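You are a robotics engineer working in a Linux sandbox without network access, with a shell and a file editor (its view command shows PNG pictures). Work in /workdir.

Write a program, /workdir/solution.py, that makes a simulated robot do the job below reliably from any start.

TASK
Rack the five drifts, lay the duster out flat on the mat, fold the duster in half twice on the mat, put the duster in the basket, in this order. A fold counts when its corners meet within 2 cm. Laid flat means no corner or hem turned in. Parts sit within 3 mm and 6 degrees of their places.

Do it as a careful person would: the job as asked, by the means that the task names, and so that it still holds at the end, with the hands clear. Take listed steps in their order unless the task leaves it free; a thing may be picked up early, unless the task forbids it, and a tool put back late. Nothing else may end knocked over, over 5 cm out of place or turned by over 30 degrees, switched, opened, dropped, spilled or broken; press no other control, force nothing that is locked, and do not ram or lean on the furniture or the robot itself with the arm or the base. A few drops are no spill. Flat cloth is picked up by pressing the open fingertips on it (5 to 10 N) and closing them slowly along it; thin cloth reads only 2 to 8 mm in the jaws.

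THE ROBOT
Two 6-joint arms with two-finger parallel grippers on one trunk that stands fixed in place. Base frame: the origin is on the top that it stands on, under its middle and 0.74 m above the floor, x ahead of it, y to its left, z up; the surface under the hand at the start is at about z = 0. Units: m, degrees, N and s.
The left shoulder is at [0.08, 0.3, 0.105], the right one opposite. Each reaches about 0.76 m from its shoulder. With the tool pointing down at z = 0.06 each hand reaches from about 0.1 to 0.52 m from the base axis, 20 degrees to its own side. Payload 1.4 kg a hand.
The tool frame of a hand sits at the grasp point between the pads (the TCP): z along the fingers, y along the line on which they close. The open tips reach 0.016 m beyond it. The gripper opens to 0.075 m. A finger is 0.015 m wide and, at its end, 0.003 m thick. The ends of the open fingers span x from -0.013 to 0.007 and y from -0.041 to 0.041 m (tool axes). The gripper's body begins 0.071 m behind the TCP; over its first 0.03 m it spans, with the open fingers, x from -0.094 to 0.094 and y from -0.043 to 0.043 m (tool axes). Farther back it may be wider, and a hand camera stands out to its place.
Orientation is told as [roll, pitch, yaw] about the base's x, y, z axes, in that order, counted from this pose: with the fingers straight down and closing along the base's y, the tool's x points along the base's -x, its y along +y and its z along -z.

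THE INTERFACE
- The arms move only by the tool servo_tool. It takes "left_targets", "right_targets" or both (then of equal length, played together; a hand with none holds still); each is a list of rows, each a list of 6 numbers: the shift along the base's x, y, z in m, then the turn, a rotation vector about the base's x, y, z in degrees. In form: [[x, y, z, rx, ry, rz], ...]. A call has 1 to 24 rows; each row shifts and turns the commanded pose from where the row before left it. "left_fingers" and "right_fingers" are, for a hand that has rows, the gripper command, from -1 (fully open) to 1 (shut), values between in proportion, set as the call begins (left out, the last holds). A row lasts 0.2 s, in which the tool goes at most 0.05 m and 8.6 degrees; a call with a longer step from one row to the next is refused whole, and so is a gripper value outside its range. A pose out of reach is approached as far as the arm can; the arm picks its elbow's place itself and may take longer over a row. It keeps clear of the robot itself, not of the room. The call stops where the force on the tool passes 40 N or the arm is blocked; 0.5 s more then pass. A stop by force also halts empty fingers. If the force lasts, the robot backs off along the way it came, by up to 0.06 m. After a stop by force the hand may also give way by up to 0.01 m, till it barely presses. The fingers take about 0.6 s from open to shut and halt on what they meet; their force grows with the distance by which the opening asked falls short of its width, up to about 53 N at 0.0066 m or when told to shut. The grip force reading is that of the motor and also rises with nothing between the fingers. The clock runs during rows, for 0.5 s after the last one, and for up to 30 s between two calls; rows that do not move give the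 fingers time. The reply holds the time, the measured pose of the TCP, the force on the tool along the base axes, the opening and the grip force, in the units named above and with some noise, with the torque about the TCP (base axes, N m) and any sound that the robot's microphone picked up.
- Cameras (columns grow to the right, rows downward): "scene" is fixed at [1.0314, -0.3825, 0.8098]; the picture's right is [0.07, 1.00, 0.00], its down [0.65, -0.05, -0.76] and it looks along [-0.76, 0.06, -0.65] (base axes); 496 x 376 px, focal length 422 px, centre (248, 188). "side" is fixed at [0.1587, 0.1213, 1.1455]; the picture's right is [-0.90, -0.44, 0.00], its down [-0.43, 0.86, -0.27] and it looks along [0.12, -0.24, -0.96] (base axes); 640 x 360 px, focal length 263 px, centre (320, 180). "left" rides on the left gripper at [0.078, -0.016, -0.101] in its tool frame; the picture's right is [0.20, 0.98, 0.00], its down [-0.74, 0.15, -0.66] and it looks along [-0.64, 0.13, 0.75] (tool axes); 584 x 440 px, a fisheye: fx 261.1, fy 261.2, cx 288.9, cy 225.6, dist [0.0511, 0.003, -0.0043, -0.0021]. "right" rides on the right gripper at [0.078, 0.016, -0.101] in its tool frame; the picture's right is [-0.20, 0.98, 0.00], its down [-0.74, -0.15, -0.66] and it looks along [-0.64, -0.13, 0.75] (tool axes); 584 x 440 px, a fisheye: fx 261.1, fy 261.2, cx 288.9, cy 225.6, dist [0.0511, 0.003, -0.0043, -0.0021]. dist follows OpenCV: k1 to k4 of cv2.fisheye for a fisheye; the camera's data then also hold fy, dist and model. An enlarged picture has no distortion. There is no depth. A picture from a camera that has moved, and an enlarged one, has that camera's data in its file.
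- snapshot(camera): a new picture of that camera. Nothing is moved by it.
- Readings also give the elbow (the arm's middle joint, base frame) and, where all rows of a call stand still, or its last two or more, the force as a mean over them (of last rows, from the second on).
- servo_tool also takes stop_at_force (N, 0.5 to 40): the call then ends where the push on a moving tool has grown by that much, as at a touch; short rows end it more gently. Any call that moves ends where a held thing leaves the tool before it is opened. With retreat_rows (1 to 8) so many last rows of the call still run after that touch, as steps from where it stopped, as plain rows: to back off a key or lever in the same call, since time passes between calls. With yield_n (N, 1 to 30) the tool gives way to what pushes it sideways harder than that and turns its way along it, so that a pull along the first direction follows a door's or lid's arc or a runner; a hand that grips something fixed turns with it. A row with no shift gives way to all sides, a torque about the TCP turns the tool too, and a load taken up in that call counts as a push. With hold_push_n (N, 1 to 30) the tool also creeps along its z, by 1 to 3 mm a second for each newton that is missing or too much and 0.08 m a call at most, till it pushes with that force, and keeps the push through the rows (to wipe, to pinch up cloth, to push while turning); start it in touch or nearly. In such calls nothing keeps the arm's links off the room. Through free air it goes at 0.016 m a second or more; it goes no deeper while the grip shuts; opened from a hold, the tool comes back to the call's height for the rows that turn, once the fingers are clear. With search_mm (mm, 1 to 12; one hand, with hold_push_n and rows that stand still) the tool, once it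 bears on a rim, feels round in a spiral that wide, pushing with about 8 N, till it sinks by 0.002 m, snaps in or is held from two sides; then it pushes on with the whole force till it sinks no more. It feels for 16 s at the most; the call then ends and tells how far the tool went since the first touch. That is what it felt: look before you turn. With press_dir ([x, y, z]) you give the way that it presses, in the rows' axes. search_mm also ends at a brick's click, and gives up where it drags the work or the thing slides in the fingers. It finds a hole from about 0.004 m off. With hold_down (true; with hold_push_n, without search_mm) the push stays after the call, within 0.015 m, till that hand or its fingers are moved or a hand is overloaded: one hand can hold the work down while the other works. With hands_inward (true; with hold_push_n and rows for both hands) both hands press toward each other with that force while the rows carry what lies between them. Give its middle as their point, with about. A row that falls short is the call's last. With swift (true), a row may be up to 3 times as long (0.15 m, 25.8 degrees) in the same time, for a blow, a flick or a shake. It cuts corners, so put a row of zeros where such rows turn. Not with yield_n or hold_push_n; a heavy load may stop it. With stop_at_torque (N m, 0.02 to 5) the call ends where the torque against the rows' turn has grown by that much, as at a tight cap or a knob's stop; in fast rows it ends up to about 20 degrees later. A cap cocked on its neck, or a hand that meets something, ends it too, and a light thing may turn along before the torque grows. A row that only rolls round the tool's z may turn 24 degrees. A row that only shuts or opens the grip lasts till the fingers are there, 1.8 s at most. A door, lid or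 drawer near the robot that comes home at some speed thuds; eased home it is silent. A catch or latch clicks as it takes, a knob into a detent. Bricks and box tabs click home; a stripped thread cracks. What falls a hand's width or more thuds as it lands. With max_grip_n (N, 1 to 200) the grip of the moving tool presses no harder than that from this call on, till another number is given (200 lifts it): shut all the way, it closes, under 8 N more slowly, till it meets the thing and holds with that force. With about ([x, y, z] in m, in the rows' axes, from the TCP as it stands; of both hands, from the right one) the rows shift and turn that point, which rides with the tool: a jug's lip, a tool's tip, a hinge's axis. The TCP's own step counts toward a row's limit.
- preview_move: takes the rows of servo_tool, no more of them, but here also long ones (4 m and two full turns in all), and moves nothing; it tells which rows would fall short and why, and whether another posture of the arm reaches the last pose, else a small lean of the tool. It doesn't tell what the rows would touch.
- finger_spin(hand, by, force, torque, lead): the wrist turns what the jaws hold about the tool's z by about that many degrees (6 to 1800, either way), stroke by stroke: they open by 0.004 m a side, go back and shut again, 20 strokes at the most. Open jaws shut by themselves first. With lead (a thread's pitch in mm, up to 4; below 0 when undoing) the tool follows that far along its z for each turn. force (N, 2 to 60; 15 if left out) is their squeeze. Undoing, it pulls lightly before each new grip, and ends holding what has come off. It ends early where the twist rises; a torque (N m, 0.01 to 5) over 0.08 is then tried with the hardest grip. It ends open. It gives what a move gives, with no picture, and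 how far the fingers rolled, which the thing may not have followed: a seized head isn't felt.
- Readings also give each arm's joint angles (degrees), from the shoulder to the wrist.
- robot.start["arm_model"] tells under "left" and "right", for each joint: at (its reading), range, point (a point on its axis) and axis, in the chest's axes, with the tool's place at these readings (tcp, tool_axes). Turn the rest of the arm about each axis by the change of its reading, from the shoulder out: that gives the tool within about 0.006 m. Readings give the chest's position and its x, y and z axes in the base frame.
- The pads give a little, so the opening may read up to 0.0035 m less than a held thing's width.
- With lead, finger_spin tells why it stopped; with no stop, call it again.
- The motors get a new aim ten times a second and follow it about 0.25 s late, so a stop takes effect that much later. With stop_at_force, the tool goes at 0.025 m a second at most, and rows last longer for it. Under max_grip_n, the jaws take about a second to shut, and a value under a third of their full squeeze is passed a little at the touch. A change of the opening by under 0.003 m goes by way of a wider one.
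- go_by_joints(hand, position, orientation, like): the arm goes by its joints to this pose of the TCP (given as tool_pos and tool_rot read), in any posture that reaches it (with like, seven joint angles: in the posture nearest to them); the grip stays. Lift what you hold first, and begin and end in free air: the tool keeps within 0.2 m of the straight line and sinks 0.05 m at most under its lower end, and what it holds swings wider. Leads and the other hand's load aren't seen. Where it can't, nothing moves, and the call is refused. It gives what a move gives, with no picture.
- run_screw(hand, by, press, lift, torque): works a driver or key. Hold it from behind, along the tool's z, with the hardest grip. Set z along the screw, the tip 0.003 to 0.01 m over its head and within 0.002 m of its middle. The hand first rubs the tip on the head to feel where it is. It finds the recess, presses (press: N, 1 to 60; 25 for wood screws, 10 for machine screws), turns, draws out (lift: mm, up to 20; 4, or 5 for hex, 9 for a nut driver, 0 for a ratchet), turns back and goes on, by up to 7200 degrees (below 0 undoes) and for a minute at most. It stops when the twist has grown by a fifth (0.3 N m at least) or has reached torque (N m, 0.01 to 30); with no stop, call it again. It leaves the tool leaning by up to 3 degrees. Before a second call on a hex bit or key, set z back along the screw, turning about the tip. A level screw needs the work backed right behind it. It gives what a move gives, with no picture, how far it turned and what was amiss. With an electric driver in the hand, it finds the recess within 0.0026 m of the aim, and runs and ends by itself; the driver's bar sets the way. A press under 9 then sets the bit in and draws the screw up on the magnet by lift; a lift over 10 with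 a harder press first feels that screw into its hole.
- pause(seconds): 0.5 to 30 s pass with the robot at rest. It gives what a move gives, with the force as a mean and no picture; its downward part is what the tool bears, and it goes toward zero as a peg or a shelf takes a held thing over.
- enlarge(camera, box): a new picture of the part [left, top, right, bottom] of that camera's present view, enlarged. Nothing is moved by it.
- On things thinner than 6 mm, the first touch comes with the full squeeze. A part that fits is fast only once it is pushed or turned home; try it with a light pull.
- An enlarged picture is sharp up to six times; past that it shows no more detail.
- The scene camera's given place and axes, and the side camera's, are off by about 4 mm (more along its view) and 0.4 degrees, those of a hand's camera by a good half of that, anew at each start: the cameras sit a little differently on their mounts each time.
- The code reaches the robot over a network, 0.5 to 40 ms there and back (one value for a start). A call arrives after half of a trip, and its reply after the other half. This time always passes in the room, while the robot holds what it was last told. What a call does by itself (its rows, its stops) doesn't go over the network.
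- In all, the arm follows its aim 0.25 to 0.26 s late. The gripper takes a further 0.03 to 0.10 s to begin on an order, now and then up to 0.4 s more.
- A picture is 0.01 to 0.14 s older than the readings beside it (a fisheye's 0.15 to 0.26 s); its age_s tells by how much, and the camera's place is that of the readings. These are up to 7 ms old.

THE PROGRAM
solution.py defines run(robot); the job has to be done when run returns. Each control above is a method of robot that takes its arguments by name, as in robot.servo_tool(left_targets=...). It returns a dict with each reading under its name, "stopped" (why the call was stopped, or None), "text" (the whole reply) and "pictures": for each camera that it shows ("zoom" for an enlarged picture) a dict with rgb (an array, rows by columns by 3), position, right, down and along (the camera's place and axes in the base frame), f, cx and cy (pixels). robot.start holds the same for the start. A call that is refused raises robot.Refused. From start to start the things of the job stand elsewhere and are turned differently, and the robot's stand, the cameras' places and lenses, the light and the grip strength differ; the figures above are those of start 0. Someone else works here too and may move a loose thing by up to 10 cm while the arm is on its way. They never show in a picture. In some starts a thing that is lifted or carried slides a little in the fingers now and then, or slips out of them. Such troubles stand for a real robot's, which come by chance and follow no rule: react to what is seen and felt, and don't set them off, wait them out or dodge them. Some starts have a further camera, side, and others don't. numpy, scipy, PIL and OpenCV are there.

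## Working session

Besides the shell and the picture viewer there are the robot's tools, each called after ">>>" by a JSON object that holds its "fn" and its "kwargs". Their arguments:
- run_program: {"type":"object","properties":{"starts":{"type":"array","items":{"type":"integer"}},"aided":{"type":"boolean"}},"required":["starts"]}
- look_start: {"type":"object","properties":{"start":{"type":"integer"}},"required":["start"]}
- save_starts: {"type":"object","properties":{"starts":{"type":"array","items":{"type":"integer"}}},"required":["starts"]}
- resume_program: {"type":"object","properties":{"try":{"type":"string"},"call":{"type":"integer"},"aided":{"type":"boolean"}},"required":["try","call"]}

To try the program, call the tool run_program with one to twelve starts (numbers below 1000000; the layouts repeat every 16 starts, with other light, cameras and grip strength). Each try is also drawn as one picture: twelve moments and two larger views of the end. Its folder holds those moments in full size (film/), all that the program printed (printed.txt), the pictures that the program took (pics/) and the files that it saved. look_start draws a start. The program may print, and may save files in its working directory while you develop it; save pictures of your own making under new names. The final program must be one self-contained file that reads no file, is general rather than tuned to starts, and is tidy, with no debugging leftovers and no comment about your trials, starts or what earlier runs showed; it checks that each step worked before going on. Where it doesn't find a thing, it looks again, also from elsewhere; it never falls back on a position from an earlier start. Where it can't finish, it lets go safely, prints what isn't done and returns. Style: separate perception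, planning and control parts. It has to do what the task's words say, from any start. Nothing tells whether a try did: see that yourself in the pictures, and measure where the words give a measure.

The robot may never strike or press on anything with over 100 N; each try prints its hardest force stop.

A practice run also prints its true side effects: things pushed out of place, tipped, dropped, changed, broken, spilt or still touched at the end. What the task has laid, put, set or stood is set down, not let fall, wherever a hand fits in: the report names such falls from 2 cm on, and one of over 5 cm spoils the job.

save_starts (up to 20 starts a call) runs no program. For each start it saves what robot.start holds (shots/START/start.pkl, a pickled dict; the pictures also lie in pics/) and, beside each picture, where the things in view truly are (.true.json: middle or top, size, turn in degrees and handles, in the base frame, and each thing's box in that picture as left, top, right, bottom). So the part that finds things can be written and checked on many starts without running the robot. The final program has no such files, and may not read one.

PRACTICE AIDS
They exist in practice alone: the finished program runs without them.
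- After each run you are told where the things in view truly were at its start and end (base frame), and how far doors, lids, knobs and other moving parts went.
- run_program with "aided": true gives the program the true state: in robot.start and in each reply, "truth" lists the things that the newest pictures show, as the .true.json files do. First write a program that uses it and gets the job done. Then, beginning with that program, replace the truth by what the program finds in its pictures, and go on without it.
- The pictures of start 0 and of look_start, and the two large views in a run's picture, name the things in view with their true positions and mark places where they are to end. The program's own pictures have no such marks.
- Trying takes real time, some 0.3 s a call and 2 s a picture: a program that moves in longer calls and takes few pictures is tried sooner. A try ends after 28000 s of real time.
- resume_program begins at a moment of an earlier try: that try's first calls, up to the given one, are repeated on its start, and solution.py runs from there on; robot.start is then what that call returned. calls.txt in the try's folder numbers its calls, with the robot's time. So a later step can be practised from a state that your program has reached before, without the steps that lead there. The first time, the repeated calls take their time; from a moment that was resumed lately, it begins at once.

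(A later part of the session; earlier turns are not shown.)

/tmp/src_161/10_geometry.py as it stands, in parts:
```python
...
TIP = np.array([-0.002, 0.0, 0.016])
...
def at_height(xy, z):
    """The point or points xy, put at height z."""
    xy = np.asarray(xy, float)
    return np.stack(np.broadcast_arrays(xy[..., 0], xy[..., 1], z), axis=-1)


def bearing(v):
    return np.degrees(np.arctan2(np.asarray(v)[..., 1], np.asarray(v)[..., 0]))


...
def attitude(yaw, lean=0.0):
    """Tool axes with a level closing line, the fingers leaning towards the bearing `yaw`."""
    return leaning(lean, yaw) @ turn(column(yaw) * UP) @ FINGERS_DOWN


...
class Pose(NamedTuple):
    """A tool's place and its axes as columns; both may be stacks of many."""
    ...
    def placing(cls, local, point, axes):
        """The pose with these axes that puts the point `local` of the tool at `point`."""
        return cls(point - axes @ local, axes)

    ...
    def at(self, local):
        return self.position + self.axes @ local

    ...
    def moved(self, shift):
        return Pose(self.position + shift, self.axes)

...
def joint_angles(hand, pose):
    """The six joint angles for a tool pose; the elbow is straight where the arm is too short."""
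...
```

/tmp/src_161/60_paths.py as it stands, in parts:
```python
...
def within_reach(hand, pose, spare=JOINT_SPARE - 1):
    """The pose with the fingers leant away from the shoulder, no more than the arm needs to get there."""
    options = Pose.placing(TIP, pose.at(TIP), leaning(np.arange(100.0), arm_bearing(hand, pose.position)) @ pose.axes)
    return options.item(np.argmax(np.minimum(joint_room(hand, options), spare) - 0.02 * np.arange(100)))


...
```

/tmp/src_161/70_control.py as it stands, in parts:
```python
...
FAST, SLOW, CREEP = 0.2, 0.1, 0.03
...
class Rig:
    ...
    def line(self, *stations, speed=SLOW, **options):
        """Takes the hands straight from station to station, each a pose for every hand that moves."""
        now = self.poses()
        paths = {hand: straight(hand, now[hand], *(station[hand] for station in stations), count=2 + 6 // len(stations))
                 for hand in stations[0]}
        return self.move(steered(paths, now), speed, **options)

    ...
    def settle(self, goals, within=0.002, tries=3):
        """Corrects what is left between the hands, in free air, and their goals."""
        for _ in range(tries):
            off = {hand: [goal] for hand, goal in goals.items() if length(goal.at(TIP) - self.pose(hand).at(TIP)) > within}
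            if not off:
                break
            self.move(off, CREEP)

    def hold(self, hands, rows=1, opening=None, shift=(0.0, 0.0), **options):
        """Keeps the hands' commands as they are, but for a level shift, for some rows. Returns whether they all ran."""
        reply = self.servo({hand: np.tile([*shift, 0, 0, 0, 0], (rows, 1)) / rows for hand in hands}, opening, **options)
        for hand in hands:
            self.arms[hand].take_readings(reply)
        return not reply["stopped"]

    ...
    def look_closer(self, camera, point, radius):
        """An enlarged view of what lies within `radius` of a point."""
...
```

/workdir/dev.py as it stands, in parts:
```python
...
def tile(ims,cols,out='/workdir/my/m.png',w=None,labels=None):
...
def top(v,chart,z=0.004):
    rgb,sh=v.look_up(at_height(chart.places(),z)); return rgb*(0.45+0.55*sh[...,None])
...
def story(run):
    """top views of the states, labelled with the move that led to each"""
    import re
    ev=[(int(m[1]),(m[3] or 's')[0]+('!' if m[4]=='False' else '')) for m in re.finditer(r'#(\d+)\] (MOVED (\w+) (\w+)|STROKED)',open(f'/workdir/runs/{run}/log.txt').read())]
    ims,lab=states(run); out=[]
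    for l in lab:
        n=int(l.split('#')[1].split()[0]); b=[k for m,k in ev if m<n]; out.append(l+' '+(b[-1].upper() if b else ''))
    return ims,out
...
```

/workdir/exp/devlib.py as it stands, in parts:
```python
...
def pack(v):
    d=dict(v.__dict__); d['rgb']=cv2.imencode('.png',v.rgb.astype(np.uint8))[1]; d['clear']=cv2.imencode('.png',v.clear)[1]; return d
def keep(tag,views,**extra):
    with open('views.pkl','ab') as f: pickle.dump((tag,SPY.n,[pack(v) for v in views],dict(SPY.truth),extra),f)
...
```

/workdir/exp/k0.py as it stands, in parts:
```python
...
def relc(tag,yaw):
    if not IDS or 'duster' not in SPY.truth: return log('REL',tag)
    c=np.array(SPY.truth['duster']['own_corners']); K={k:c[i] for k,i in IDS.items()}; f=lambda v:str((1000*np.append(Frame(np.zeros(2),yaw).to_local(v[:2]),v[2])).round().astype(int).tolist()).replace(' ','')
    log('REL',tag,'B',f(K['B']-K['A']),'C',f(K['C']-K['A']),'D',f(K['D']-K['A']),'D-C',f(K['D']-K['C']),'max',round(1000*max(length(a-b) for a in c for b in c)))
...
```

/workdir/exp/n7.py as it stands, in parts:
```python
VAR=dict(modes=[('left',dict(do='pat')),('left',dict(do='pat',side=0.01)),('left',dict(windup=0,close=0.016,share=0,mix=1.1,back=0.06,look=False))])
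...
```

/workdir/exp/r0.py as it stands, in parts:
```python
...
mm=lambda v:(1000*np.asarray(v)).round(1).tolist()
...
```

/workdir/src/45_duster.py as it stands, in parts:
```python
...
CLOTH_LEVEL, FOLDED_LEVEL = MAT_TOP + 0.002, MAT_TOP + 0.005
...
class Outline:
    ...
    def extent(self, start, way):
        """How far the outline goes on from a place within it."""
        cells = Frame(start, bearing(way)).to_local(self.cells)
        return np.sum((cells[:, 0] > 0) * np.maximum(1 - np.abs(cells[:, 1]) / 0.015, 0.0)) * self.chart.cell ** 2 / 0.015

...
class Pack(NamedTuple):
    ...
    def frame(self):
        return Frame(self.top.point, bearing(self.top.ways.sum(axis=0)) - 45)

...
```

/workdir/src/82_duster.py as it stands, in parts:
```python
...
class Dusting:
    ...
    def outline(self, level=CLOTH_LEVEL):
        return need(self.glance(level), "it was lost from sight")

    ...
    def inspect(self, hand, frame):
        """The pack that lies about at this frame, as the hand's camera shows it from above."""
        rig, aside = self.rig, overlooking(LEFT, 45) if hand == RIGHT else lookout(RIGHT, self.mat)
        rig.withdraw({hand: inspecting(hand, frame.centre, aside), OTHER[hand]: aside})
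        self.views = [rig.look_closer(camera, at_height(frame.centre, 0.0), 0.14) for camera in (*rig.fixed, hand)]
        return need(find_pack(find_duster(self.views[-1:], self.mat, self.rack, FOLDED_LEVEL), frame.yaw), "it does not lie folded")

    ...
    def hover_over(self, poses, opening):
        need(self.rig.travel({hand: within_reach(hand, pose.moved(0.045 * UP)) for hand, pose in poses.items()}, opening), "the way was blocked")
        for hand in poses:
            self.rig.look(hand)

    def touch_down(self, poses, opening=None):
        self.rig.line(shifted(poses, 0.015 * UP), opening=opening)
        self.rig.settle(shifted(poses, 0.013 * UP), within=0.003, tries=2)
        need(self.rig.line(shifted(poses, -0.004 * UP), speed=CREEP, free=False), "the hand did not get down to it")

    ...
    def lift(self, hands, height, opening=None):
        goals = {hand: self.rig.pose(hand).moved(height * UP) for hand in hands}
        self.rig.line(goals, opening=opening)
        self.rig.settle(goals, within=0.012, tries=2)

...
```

```bash
cd /workdir; cat exp/n7.py; cat exp/devlib.py | head -90; cat exp/m1.py exp/w0.py exp/g0.py
```

```text
VAR=dict(modes=[('left',dict(do='pat')),('left',dict(do='pat',side=0.01)),('left',dict(windup=0,close=0.016,share=0,mix=1.1,back=0.06,look=False))])
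def xnudge(D,hand,pack,windup=0.01,close=0.018,share=0.22,mix=0.29,back=0.036,push=6,lean=-1,opening=0.06,look=True):
    rig=D.rig; P={"hold_push_n":push,"press_dir":[0,0,-1]}
    margins=pack.outline.margins(pack.top); way,other=pack.top.ways[[1,0]]
    towards=bearing(way-mix*other); out=heading(towards)
    pin=pack.top.corner.point-back*other+(margins[1]-0.005)*way
    spot=at_height(pin-(opening/2+0.0015)*out,CLOTH_LEVEL)
    options=(Pose.placing(TIP,spot,leaning(lean,towards)@attitude(towards+side)) for side in (-90,90))
    pose=within_reach(hand,min(options,key=lambda pose:abs(joint_angles(hand,pose)[5])))
    log('REL nudge',hand,mm(margins),joint_angles(hand,pose).round().tolist())
    if hand==RIGHT and D.mat.beyond(pack.outline.middle)>0: rig.withdraw({LEFT:overlooking(LEFT,45)})
    D.hover_over({hand:pose},JAW_SPAN); D.touch_down({hand:pose},opening); rig.hold([hand],rows=5,**P); p0=rig.pose(hand).at(TIP)[:2]
    def note(tag):
        if look: keep('n',[rig.look_closer(hand,rig.pose(hand).at(TIP),0.06)])
        else: rig.look('scene')
        relc(f'{tag} {1000*(rig.pose(hand).at(TIP)[:2]-p0)@out:.0f} F {SPY.last[hand+"_wrist_force"]} tilt {tilt(rig,hand)}',pack.frame.yaw)
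    note('down')
    rig.hold([hand],rows=2,shift=windup*out,**P); note('wound')
    for k in (0.5,1):
        rig.hold([hand],rows=2,opening=opening-k*close,shift=share*close*out,**P); note('step')
    D.lift([hand],0.05)
def xsweep(D,hand,pack,z=0.011,side=0.045,opening=0.04,start=0.02,end=0.1,way=0):
    rig=D.rig; a,b=pack.top.ways; out=heading(bearing(-a)+way)
    p=pack.top.point-start*a+side*b
    options=(Pose.placing(TIP,at_height(p,z),attitude(bearing(a)+s)) for s in (0,180))
    pose=within_reach(hand,min(options,key=lambda pose:abs(joint_angles(hand,pose)[5])))
    D.hover_over({hand:pose},JAW_SPAN); rig.line({hand:pose},opening=opening); rig.settle({hand:pose})
    def note(tag):
        keep('n',[rig.look_closer('scene',at_height(pack.outline.middle,0.01),0.12)]); relc(f'{tag} {mm(rig.pose(hand).at(TIP))}',pack.frame.yaw)
    note('down')
    rig.line({hand:pose.moved(at_height((end-start)*out,0.0))},speed=2*CREEP); note('swept')
    D.lift([hand],0.05)
def xpat(D,hand,pack,back=0.062,side=0.06):
    a,b=pack.top.ways; D.pat(hand,pack.top.point-back*a+side*b)
def main(robot):
    D=setup(robot); IDS.update(zip('ABCD',map(int,VAR.get('ids','2103'))))
    t=SPY.truth['duster']; c=np.array(t['centre'][:2]); looker=LEFT if D.mat.beyond(c)>0 else RIGHT
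    pack=D.inspect(looker,Frame(c,bearing(np.array(t['own_corners']).mean(axis=0)[:2]-c)-45))
    for hand,kw in VAR['modes']:
        globals()['x'+kw.pop('do','nudge')](D,hand,pack,**kw); pack=D.inspect(looker,pack.frame)


# ---------------- development only ----------------
import pickle, time, traceback
real_run=run
np.set_printoptions(suppress=True,linewidth=200,precision=3)
_LOG=open('log.txt','w')
def log(*a): print(f'[{SPY.t:.0f}s #{SPY.n}]',*a,file=_LOG,flush=True)
class Spy:
    def __init__(s,robot):
        global SPY; SPY=s
        s.r=robot; s.Refused=robot.Refused; s.start=dict(robot.start); s.t=0; s.n=0; s.truth={}; s.last={}; s.t0=time.time()
        s.see(s.start)
        if 'left_tool_pos' not in s.start: s.start.update({k:v for k,v in s.pause(seconds=0.5).items() if k!='pictures'})
        s.start['pictures']=dict(s.start.get('pictures') or {}); s.start['pictures'].pop('zoom',None)
        if 'scene' not in s.start['pictures']:
            for c in ('scene','side'): s.start['pictures'].update(s.snapshot(camera=c)['pictures'])
        s.start['pictures']=dict(sorted(s.start['pictures'].items()))
    def see(s,r):
        s.t=r.get('time_s',s.t); s.last.update({k:v for k,v in r.items() if k!='pictures'})
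        for t in r.get('truth') or []: s.truth[t['name']]=t
    def __getattr__(s,name):
        def f(**k):
            r=getattr(s.r,name)(**k); s.n+=1; s.see(r)
            if r.get('stopped'): log('  STOPPED:',r['stopped'])
            for l in r['text'].split('\n'):
                if not l.startswith(('left_','right_','time_s','chest','taken','left joints','right joints','stops so','stopped in')) and 'times;' not in l: log('  txt:',l[:200],*([r.get('left_joint angles'),r.get('right_joint angles')] if 'reach' in l else []))
            return r
        return f
def pack(v):
    d=dict(v.__dict__); d['rgb']=cv2.imencode('.png',v.rgb.astype(np.uint8))[1]; d['clear']=cv2.imencode('.png',v.clear)[1]; return d
def keep(tag,views,**extra):
    with open('views.pkl','ab') as f: pickle.dump((tag,SPY.n,[pack(v) for v in views],dict(SPY.truth),extra),f)
def cloth_truth(tag=''):
    t=SPY.truth.get('duster')
    if t: log(tag,'TRUE',t['own_corners'],t['lies_open'],t['top_z']); return np.array(t['own_corners'])
def show(rig,h,tag=''):
    log(tag,h,rig.pose(h).at(TIP),'w',rig.opening(h),'F',SPY.last.get(h+'_wrist_force'),'g',SPY.last.get(h+'_grasp_force'))
def run(robot):
    try: main(Spy(robot))
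    except Exception as e:
        log(traceback.format_exc()); print('CRASH',repr(e)[:200],[(f.name,f.lineno) for f in traceback.extract_tb(e.__traceback__)][-4:])
    print('real',round(time.time()-SPY.t0),'cpu',round(time.process_time()))
def main(robot): real_run(robot)
@before(Dusting,'survey')
def _(s,*a):
    if SPY.t>950 and PHASE[0]=='state': raise GiveUp('time')
def zoom(D,tag='z',r=0.2,cams=('scene',),p=None):
    p=at_height(flat_place(D.mat)+[0.06,0],0.04) if p is None else p
    for c in cams: keep(tag,[D.rig.look_closer(c,p,r)])
    cloth_truth(tag); log(spread())
def setup(robot):
    rig=Rig(robot)
    mat=find_slab(Mat,rig.look_closer('scene',np.array([0.22,-0.25,0]),0.35),Chart.around(np.array([0.22,-0.25]),0.35,0.005)) or Mat(Frame(np.array(SPY.truth['mat']['top'][:2]),0.0)); rig.tie_to(mat)
    rack=Rack(Frame(mat.frame.centre+[-0.005,-0.335],0.0))
    return Dusting(rig,mat,rack)
def racked(robot):
    rig=Rig(robot); rack=search_for(rig,Rack,np.array([0.24,-0.6]),0.24,(-88,-40,-65))
    try:
        if not globals().get('SKIP'): Racking(rig,rack).run()
    except GiveUp as e: print('Not racked',e)
    log('RACKED')
    return Dusting(rig,search_for(rig,Mat,np.array([0.22,-0.25]),0.35,(-47,0,30)),rack)
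def corner_tips(o):
    """near-right, far-right, far-left, near-left"""
    return [max(o.tips,key=lambda t:t.point@d) for d in ([-1,-1],[1,-1],[1,1],[-1,1])]
def peek(D,tag='peek'): keep(tag,[D.rig.look_closer('scene',at_height(D.mat.frame.centre+[0.08,0],0.05),0.27)],mat=D.mat.frame.__dict__); cloth_truth(tag)
@after(Rig,"hold")
def _(s,r,hands,*a,**k):
    if 'hold_push_n' in k and k.get('opening') is None: log('  press',{h:(mm(s.pose(h).at(TIP)),SPY.last[h+'_wrist_force'][2],tilt(s,h)) for h in hands})
def tilt(rig,h): return round(float(np.degrees(rig.pose(h).axes[2,1])),1)
```

```bash
cd /workdir; python3 - <<'E'
s=open('exp/n7.py').read()
a=s.index('def main')
new='''def side_view(D,pack):
    a,b=pack.top.ways; keep('n',[D.rig.look_closer('scene',at_height(pack.top.point+0.075*a-0.02*b,0.008),0.085)])
def crease_spot(pack,along,inset):
    a,b=pack.top.ways; p=pack.top.point+along*a
    return p-(pack.outline.extent(p,-b)-inset)*b
def xpat2(D,hand,pack,along=0.055,inset=0.012,shift=0.0,push=6,opening=0.01,turn=0):
    rig=D.rig; a,b=pack.top.ways; P={"hold_push_n":push,"press_dir":[0,0,-1]}
    options=(Pose.placing(TIP,at_height(crease_spot(pack,along,inset),CLOTH_LEVEL),attitude(bearing(a)+turn+s)) for s in (-90,90))
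    pose=within_reach(hand,min(options,key=lambda pose:abs(joint_angles(hand,pose)[5])))
    D.hover_over({hand:pose},opening); D.touch_down({hand:pose}); rig.hold([hand],rows=5,**P); side_view(D,pack); relc('down',pack.frame.yaw)
    if shift: rig.hold([hand],rows=3,shift=shift*b,**P); side_view(D,pack); relc('shifted',pack.frame.yaw)
    D.lift([hand],0.05)
def xpush(D,hand,pack,along=0.05,inset=0.012,z=0.008,opening=0.03,turn=0):
    rig=D.rig; a,b=pack.top.ways
    options=(Pose.placing(TIP,at_height(crease_spot(pack,along,-0.025),z),attitude(bearing(a)+turn+s)) for s in (-90,90))
    pose=within_reach(hand,min(options,key=lambda pose:abs(joint_angles(hand,pose)[5])))
    D.hover_over({hand:pose},opening); rig.line({hand:pose}); rig.settle({hand:pose},within=0.002); p0=rig.pose(hand).at(TIP)
    goal=pose.moved(at_height((0.025+inset-0.007*(turn==0))*b,0.0)); rig.line({hand:goal},speed=CREEP); rig.settle({hand:goal},within=0.002,tries=2)
    side_view(D,pack); relc(f'pushed {mm(p0-pose.at(TIP))} {mm(rig.pose(hand).at(TIP)-goal.at(TIP))}',pack.frame.yaw)
    rig.line({hand:pose},speed=2*CREEP); D.lift([hand],0.05)
'''
s=s[:a]+new+s[a:]
s=s.replace("    for hand,kw in VAR['modes']:","    side_view(D,pack)\n    for hand,kw in VAR['modes']:").replace("pack=D.inspect(looker,pack.frame)","pack=D.inspect(looker,pack.frame); side_view(D,pack)")
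open('exp/n8.py','w').write(s)
E
./var n8 "modes=[('right',dict(do='pat2')),('right',dict(do='pat2',along=0.015))]"; cat rl; sed -n 60,195p src/70_control.py
(python3 - <<'E' > /tmp/bg.txt 2>&1 &
from dev import *
import shutil
for s in (192,197,204,199):
    ims,lab=story(f'162_start{s}')
    tile(ims,8,out=f'/workdir/my/s{s}.png',w=215,labels=lab)
E
)
```

```text
#!/bin/bash
# ./rl [cols w] : REL log and film of the last run
cd /workdir; r=$(ls -d runs/*_start* | tail -1); date +%T
grep -E "REL|SAY|OVER|Trace|Error|STOP|SCOOPED|press" $r/log.txt | sed -E 's/^\[[0-9]+s //; s/REL //; s/ AC-BD \S+//; s/(SCOOPED [0-9.]+).*/\1/' | cut -c1-170
python3 -c "
from dev import *
film('${r:5}',${1:-4},${2:-400})"

class Rig:
    """The robot, moved in true poses and giving pictures that are tied to the table."""

    def __init__(self, robot):
        self.robot = robot
        self.arms = {hand: Arm(hand, robot.start) for hand in HANDS}
        self.fixed = {name: View(picture) for name, picture in robot.start["pictures"].items() if name not in HANDS}
        self.slab = None

    def pose(self, hand):
        return self.arms[hand].pose

    def poses(self):
        return {hand: self.pose(hand) for hand in HANDS}

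    def opening(self, hand):
        return self.arms[hand].opening

    def servo(self, rows, opening, **options):
        """Sends each hand's rows; `opening` is None, one width for all of these hands or a width for each."""
        for hand in rows:
            options[f"{hand}_targets"] = np.asarray(rows[hand], float).tolist()
            if opening is not None:
                width = opening[hand] if isinstance(opening, dict) else opening
                options[f"{hand}_fingers"] = float(np.clip(1 - 2 * width / JAW_SPAN, -1, 1))
        return self.robot.servo_tool(**options)

    def move(self, paths, speed=FAST, opening=None, free=True, onward=False, **options):
        """Takes each hand through its poses, to end in free air or in touch. Returns whether the move ran to its end.

        A move `onward` begins at its first pose, which the hand was told before and may not have reached.
        """
        courses = {hand: np.array([self.arms[hand].angles, *map(self.arms[hand].angles_for, path)][onward:])
                   for hand, path in paths.items()}
        courses, now = timed(courses, speed), {hand: arm.read for hand, arm in self.arms.items()}
        room = gap_between_arms({**now, **{hand: tool_pose(hand, course) for hand, course in courses.items()}}).min()
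        if room < min(ARM_SPARE / 3, gap_between_arms(now) - 0.005):
            return False
        commands = in_short_rows({hand: self.arms[hand].commands_for(course) for hand, course in courses.items()})
        done, rows, shortfall = 0, len(next(iter(commands.values()))) - 1, 0.0
        while done < rows:
            reply = self.servo({hand: rows_along(hand, angles[done:done + 25]) for hand, angles in commands.items()}, opening, **options)
            short = re.search(r"out of reach.*?row (\d+).*?short by ([\d.]+) m", reply["text"])
            done = done + int(short[1]) if short else min(done + 24, rows)
            for hand, angles in commands.items():
                self.arms[hand].note_move(reply, angles[done], free and not short)
            shortfall += max(float(short[2]), 0.003) if short else 0.0
            if reply["stopped"] or shortfall > MOST_SHORTFALL:
                return False
        return True

    def line(self, *stations, speed=SLOW, **options):
        """Takes the hands straight from station to station, each a pose for every hand that moves."""
        now = self.poses()
        paths = {hand: straight(hand, now[hand], *(station[hand] for station in stations), count=2 + 6 // len(stations))
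                 for hand in stations[0]}
        return self.move(steered(paths, now), speed, **options)

    def travel(self, goals, opening=None):
        """Takes the hands to their goals, over all that lies on the table."""
        def raised(poses):
            return {hand: within_reach(hand, pose.moved(max(TRAVEL_HEIGHT - pose.at(TIP)[2], 0.0) * UP))
                    for hand, pose in poses.items()}

        now = self.poses()
        above_now, above_goals = raised({hand: now[hand] for hand in goals}), raised(goals)
        return all(self.move({hand: straight(hand, now[hand], above_now[hand], count=3) + path
                              + straight(hand, above_goals[hand], goals[hand], count=3)
                              for hand, path in paths.items()}, opening=opening)
                   for paths in swings({**now, **above_now}, above_goals))

    def withdraw(self, goals):
        """Takes the open hands to their goals; arms that are hemmed in first make room."""
        for _ in range(4):
            if self.travel(goals, JAW_SPAN):
                return
            for hand in goals:
                self.move({hand: [roomier(hand, self.poses())]}, SLOW)

    def settle(self, goals, within=0.002, tries=3):
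        """Corrects what is left between the hands, in free air, and their goals."""
        for _ in range(tries):
            off = {hand: [goal] for hand, goal in goals.items() if length(goal.at(TIP) - self.pose(hand).at(TIP)) > within}
            if not off:
                break
            self.move(off, CREEP)

    def hold(self, hands, rows=1, opening=None, shift=(0.0, 0.0), **options):
        """Keeps the hands' commands as they are, but for a level shift, for some rows. Returns whether they all ran."""
        reply = self.servo({hand: np.tile([*shift, 0, 0, 0, 0], (rows, 1)) / rows for hand in hands}, opening, **options)
        for hand in hands:
            self.arms[hand].take_readings(reply)
        return not reply["stopped"]

    def tie_to(self, slab):
        """Has all further pictures tied to this slab, or to none."""
        self.slab = slab
        for arm in self.arms.values():
            arm.error.loosen()

    def view(self, camera, picture):
        view = View(picture)
        view.hide(TRUNK_PARTS)
        for hand, arm in self.arms.items():
            view.hide(arm_parts(hand, arm.read if hand == camera else arm.pose, arm.opening, hand != camera))
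        if camera in HANDS:
            self.arms[camera].error.learn(view, self.arms[camera].read, self.slab)
        elif self.slab:
            tie(view, self.slab, view.position, np.zeros(6), np.diag(np.repeat([0.008, 1.1], 3) ** 2))
        return view

    def look(self, camera):
        return self.view(camera, self.robot.snapshot(camera=camera)["pictures"][camera])

    def look_closer(self, camera, point, radius):
        """An enlarged view of what lies within `radius` of a point."""
        whole = self.look(camera) if camera in HANDS else self.fixed[camera]
        size = np.array(whole.clear.shape[::-1])
        pixels = whole.project(point + at_height(radius * heading(np.arange(0, 360, 30)), 0.0))
        half = min((np.ptp(pixels, axis=0) / size).max(), 1.0) * size / 2
        middle = np.clip((pixels.min(axis=0) + pixels.max(axis=0)) / 2, half, size - half)
        box = np.append(middle - half, middle + half).round().astype(int).tolist()
        return self.view(camera, self.robot.enlarge(camera=camera, box=box)["pictures"]["zoom"])


def rows_along(hand, angles):
    return tool_pose(hand, angles[:-1]).step_to(tool_pose(hand, angles[1:]))


def in_short_rows(commands):
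    """Each hand's joint commands, with more put in wherever a row would be too long for the robot."""
    rows = np.array([rows_along(hand, angles) for hand, angles in commands.items()])
    pieces = 1 + np.maximum(length(rows[..., :3]) / 0.049, length(rows[..., 3:]) / 8.4).max(axis=0).astype(int)
    return {hand: np.vstack([angles[:1], *(np.linspace(a, b, n + 1)[1:] for a, b, n in zip(angles, angles[1:], pieces))])
            for hand, angles in commands.items()}
```

>>> {"fn": "resume_program", "kwargs": {"try": "162_start194", "call": 407, "aided": true}}

```text
start 194: the program ran to its end; ended at 552 s after 37 calls; force stops 0; side effects: none; picture: runs/164_start194/film.png
truly, at the start (base frame, m): red bearing drift middle [0.355, -0.641, 0.025], turned 169.0 degrees; purple bearing drift middle [0.279, -0.804, 0.025], turned -100.0 degrees; blue bearing drift middle [0.417, -0.64, 0.025], turned -56.0 degrees; green bearing drift middle [0.401, -0.736, 0.025], turned -115.0 degrees; orange bearing drift middle [0.352, -0.593, 0.025], turned -52.0 degrees; duster middle [0.257, -0.333, 0.027], its own corners [[0.227, -0.379, 0.005], [0.162, -0.323, 0.005], [0.284, -0.336, 0.065], [0.33, -0.383, 0.004]], 20% lying open; mat top [0.22, -0.3, 0.003], turned 90.0 degrees; cloth basket top [0.294, 0.088, 0.004], turned 102.0 degrees; basket middle [0.294, 0.088, 0.02], turned 102.0 degrees; clipboard middle [-0.105, -0.72, 0.009], turned 176.0 degrees
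truly, at the end (base frame, m): red bearing drift middle [0.227, -0.683, 0.033], turned 155.0 degrees; purple bearing drift middle [0.227, -0.635, 0.033], turned -94.0 degrees; blue bearing drift middle [0.227, -0.587, 0.033], turned -73.0 degrees; green bearing drift middle [0.175, -0.663, 0.033], turned -140.0 degrees; orange bearing drift middle [0.175, -0.607, 0.033], turned -53.0 degrees; duster middle [0.326, -0.186, 0.008], its own corners [[0.391, -0.099, 0.006], [0.4, -0.114, 0.005], [0.398, -0.111, 0.004], [0.407, -0.124, 0.004]], 27% lying open; mat top [0.22, -0.3, 0.003], turned 90.0 degrees; cloth basket top [0.294, 0.088, 0.004], turned 102.0 degrees; basket middle [0.294, 0.088, 0.02], turned 102.0 degrees
real 41 cpu 5
```

```bash
cd /workdir; ./rl 4 420; cat /tmp/bg.txt
```

```text
10:46:31
#8] mat gap 33 sb 12 B [1,-2,1] C [-8,11,2] D [10,-13,0] D-C [18,-25,-2] max 31
#16]   press {'right': ([376.8, -265.0, 10.3], 9.7, -0.0)}
#17] down B [1,-2,1] C [-8,11,2] D [10,-13,0] D-C [18,-25,-2] max 31
#23] mat gap 33 sb 12 B [1,-2,1] C [-8,11,2] D [10,-13,0] D-C [18,-25,-2] max 31
#29]   press {'right': ([336.9, -262.5, 10.3], 9.5, -0.7)}
#30] down B [2,-3,1] C [-8,11,2] D [10,-12,0] D-C [18,-24,-2] max 30
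#36] mat gap 33 sb 11 B [2,-3,1] C [-8,12,2] D [10,-13,0] D-C [17,-24,-2] max 30
#37] SAY real 41 cpu 5
```

View /workdir/my/m.png

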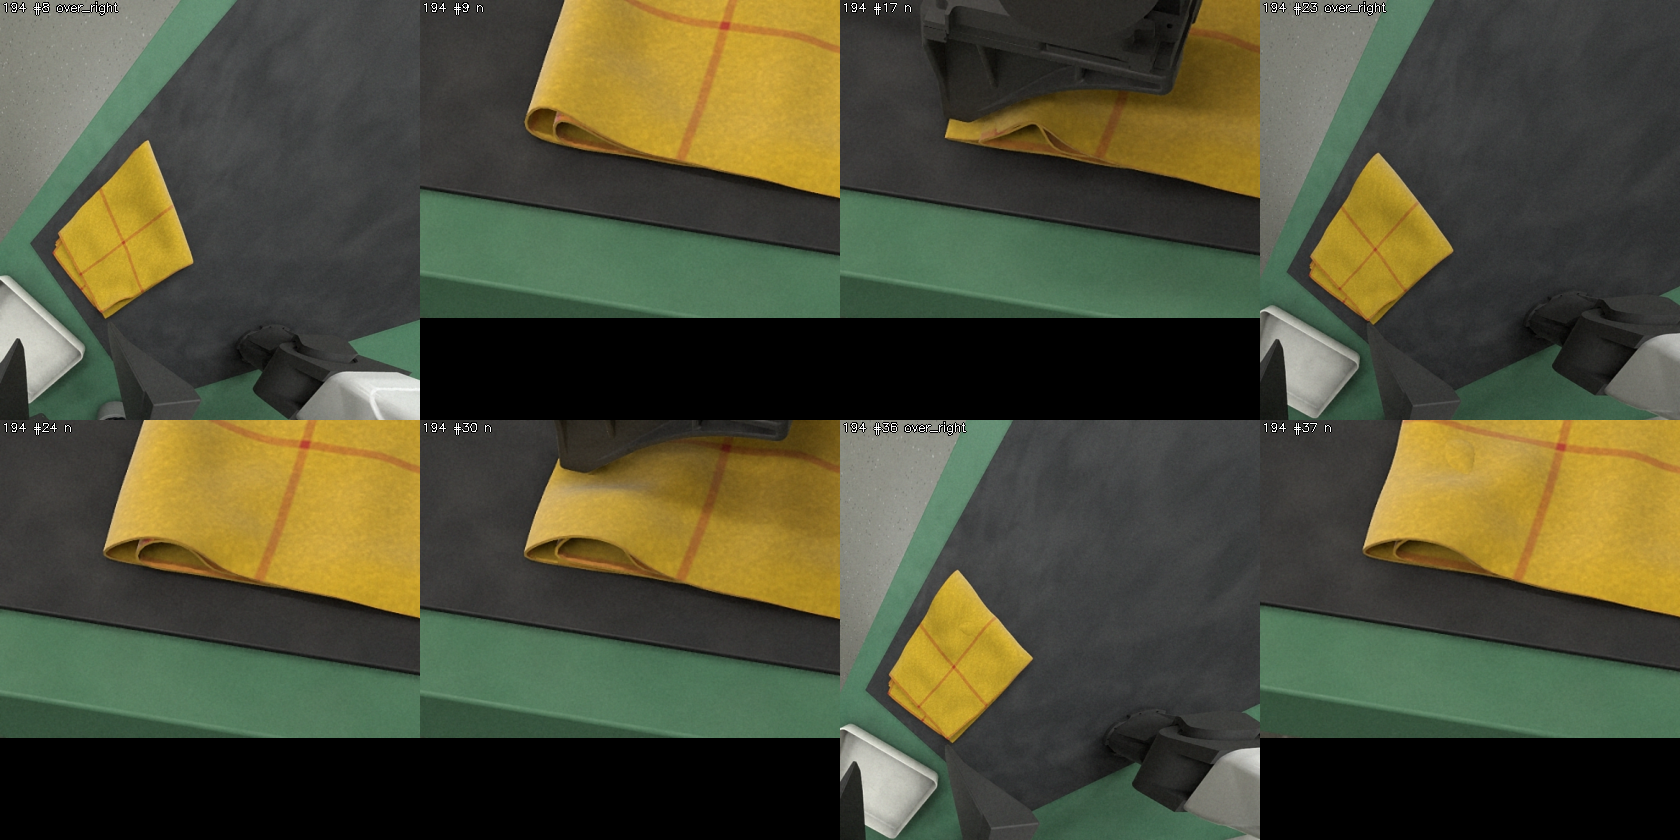

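```bash
cd /workdir; ./var n8 "modes=[('right',dict(do='push',inset=0.014)),('right',dict(do='push',inset=0.024))]"
```

```text
(no output)
```

>>> {"fn": "resume_program", "kwargs": {"try": "162_start194", "call": 407, "aided": true}}

```text
start 194: the program ran to its end; ended at 562 s after 43 calls; force stops 0; side effects: none; picture: runs/165_start194/film.png
truly, at the start (base frame, m): red bearing drift middle [0.355, -0.641, 0.025], turned 169.0 degrees; purple bearing drift middle [0.279, -0.804, 0.025], turned -100.0 degrees; blue bearing drift middle [0.417, -0.64, 0.025], turned -56.0 degrees; green bearing drift middle [0.401, -0.736, 0.025], turned -115.0 degrees; orange bearing drift middle [0.352, -0.593, 0.025], turned -52.0 degrees; duster middle [0.257, -0.333, 0.027], its own corners [[0.227, -0.379, 0.005], [0.162, -0.323, 0.005], [0.284, -0.336, 0.065], [0.33, -0.383, 0.004]], 20% lying open; mat top [0.22, -0.3, 0.003], turned 90.0 degrees; cloth basket top [0.294, 0.088, 0.004], turned 102.0 degrees; basket middle [0.294, 0.088, 0.02], turned 102.0 degrees; clipboard middle [-0.105, -0.72, 0.009], turned 176.0 degrees
truly, at the end (base frame, m): red bearing drift middle [0.227, -0.683, 0.033], turned 155.0 degrees; purple bearing drift middle [0.227, -0.635, 0.033], turned -94.0 degrees; blue bearing drift middle [0.227, -0.587, 0.033], turned -73.0 degrees; green bearing drift middle [0.175, -0.663, 0.033], turned -140.0 degrees; orange bearing drift middle [0.175, -0.607, 0.033], turned -53.0 degrees; duster middle [0.327, -0.183, 0.009], its own corners [[0.39, -0.097, 0.005], [0.399, -0.112, 0.005], [0.397, -0.11, 0.004], [0.405, -0.12, 0.004]], 26% lying open; mat top [0.22, -0.3, 0.003], turned 90.0 degrees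; cloth basket top [0.294, 0.088, 0.004], turned 102.0 degrees; basket middle [0.294, 0.088, 0.02], turned 102.0 degrees
real 56 cpu 5
```

```bash
cd /workdir; ./rl 4 360
```

```text
10:47:58
#8] mat gap 33 sb 12 B [1,-2,1] C [-8,11,2] D [10,-13,0] D-C [18,-25,-2] max 31
#19] pushed [-6.5, -1.1, -0.7] [10.7, 0.7, 0.4] B [2,-2,1] C [-7,12,2] D [10,-10,0] D-C [17,-22,-2] max 28
#26] mat gap 31 sb 11 B [1,-2,1] C [-8,12,2] D [9,-11,0] D-C [16,-22,-2] max 28
#35] pushed [-0.9, -0.2, -1.2] [3.7, 0.2, 0.4] B [2,-2,1] C [-8,14,1] D [9,-10,0] D-C [16,-23,-1] max 28
#42] mat gap 27 sb 11 B [2,-2,1] C [-8,13,1] D [9,-9,0] D-C [16,-22,-1] max 27
#43] SAY real 56 cpu 5
```

View /workdir/my/m.png

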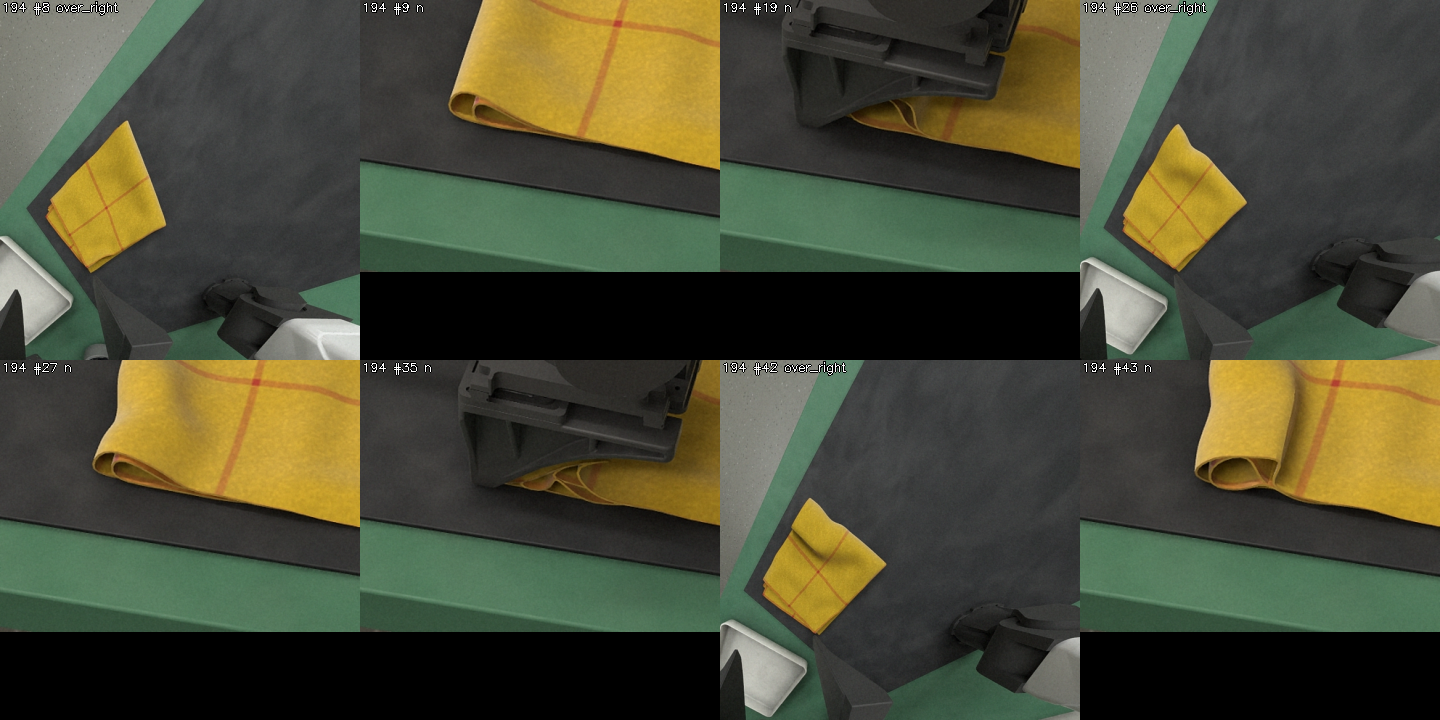

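```bash
cd /workdir; sed -i "s/if look: keep('n',\[rig.look_closer(hand,rig.pose(hand).at(TIP),0.06)\])/if look and tag!='wound': keep('n',[rig.look_closer('scene',at_height(pack.top.point+0.05*pack.top.ways[0],0.008),0.11)])/" exp/n8.py; ./var n8 "modes=[('right',dict(mix=0.7,close=0.026,back=0.05)),('right',dict(mix=0.7,close=0.02,back=0.05,opening=0.045))]"
```

```text
(no output)
```

>>> {"fn": "resume_program", "kwargs": {"try": "162_start194", "call": 407, "aided": true}}

```text
start 194: the program ran to its end; ended at 566 s after 50 calls; force stops 0; side effects: none; picture: runs/166_start194/film.png
truly, at the start (base frame, m): red bearing drift middle [0.355, -0.641, 0.025], turned 169.0 degrees; purple bearing drift middle [0.279, -0.804, 0.025], turned -100.0 degrees; blue bearing drift middle [0.417, -0.64, 0.025], turned -56.0 degrees; green bearing drift middle [0.401, -0.736, 0.025], turned -115.0 degrees; orange bearing drift middle [0.352, -0.593, 0.025], turned -52.0 degrees; duster middle [0.257, -0.333, 0.027], its own corners [[0.227, -0.379, 0.005], [0.162, -0.323, 0.005], [0.284, -0.336, 0.065], [0.33, -0.383, 0.004]], 20% lying open; mat top [0.22, -0.3, 0.003], turned 90.0 degrees; cloth basket top [0.294, 0.088, 0.004], turned 102.0 degrees; basket middle [0.294, 0.088, 0.02], turned 102.0 degrees; clipboard middle [-0.105, -0.72, 0.009], turned 176.0 degrees
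truly, at the end (base frame, m): red bearing drift middle [0.227, -0.683, 0.033], turned 155.0 degrees; purple bearing drift middle [0.227, -0.635, 0.033], turned -94.0 degrees; blue bearing drift middle [0.227, -0.587, 0.033], turned -73.0 degrees; green bearing drift middle [0.175, -0.663, 0.033], turned -140.0 degrees; orange bearing drift middle [0.175, -0.607, 0.033], turned -53.0 degrees; duster middle [0.326, -0.182, 0.008], its own corners [[0.394, -0.098, 0.011], [0.399, -0.112, 0.005], [0.398, -0.111, 0.004], [0.404, -0.109, 0.004]], 27% lying open; mat top [0.22, -0.3, 0.003], turned 90.0 degrees; cloth basket top [0.294, 0.088, 0.004], turned 102.0 degrees; basket middle [0.294, 0.088, 0.02], turned 102.0 degrees
real 60 cpu 5
```

```bash
cd /workdir; ./rl 4 420
```

```text
10:49:45
#8] mat gap 31 sb 11 B [1,-2,1] C [-8,12,2] D [10,-13,0] D-C [18,-25,-2] max 31
#9] nudge right [0.0, 23.6] [28.0, 30.0, 90.0, 60.0, 91.0, -3.0]
#14]   press {'right': ([373.3, -136.4, 10.7], 9.1, -0.9)}
#15] down 0 F [0.4, 2.1, 9.1] tilt -0.9 B [2,-3,1] C [-8,11,1] D [10,-13,0] D-C [18,-24,-1] max 30
#16]   press {'right': ([372.1, -134.5, 10.7], 8.7, -0.9)}
#17] wound 2 F [1.4, 0.8, 8.7] tilt -0.9 B [2,-3,1] C [-8,11,1] D [10,-13,0] D-C [18,-24,-1] max 30
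#19] step 2 F [1.3, -1.3, 8.4] tilt -1.5 B [1,-3,1] C [-5,7,9] D [8,-11,3] D-C [13,-17,-6] max 22
#21] step 3 F [2.4, -2.2, 7.2] tilt -2.2 B [1,-3,4] C [-9,8,12] D [5,-6,8] D-C [14,-14,-4] max 20
#27] mat gap 22 sb 7 B [1,-2,1] C [-7,13,11] D [4,-3,4] D-C [11,-16,-7] max 21
#28] nudge right [0.0, 11.5] [29.0, 29.0, 92.0, 59.0, 91.0, -4.0]
#35]   press {'right': ([368.0, -133.2, 10.6], 11.2, -0.9)}
#36] down 0 F [0.6, 3.0, 11.2] tilt -0.9 B [1,-2,2] C [-3,12,3] D [11,-3,5] D-C [14,-15,2] max 21
#37]   press {'right': ([366.8, -131.2, 11.1], 7.9, -1.2)}
#38] wound 2 F [0.9, -0.1, 7.9] tilt -1.2 B [1,-2,2] C [-4,12,3] D [11,-3,5] D-C [15,-15,2] max 21
#40] step 3 F [2.1, -1.4, 7.9] tilt -1.7 B [1,-2,4] C [-5,11,9] D [8,0,3] D-C [13,-11,-6] max 18
#42] step 5 F [1.7, -1.0, 8.3] tilt -2.3 B [1,-1,1] C [-5,11,9] D [3,5,6] D-C [8,-6,-3] max 16
#49] mat gap 20 sb 11 B [1,-1,1] C [-5,13,7] D [6,2,0] D-C [10,-11,-7] max 16
#50] SAY real 60 cpu 5
```

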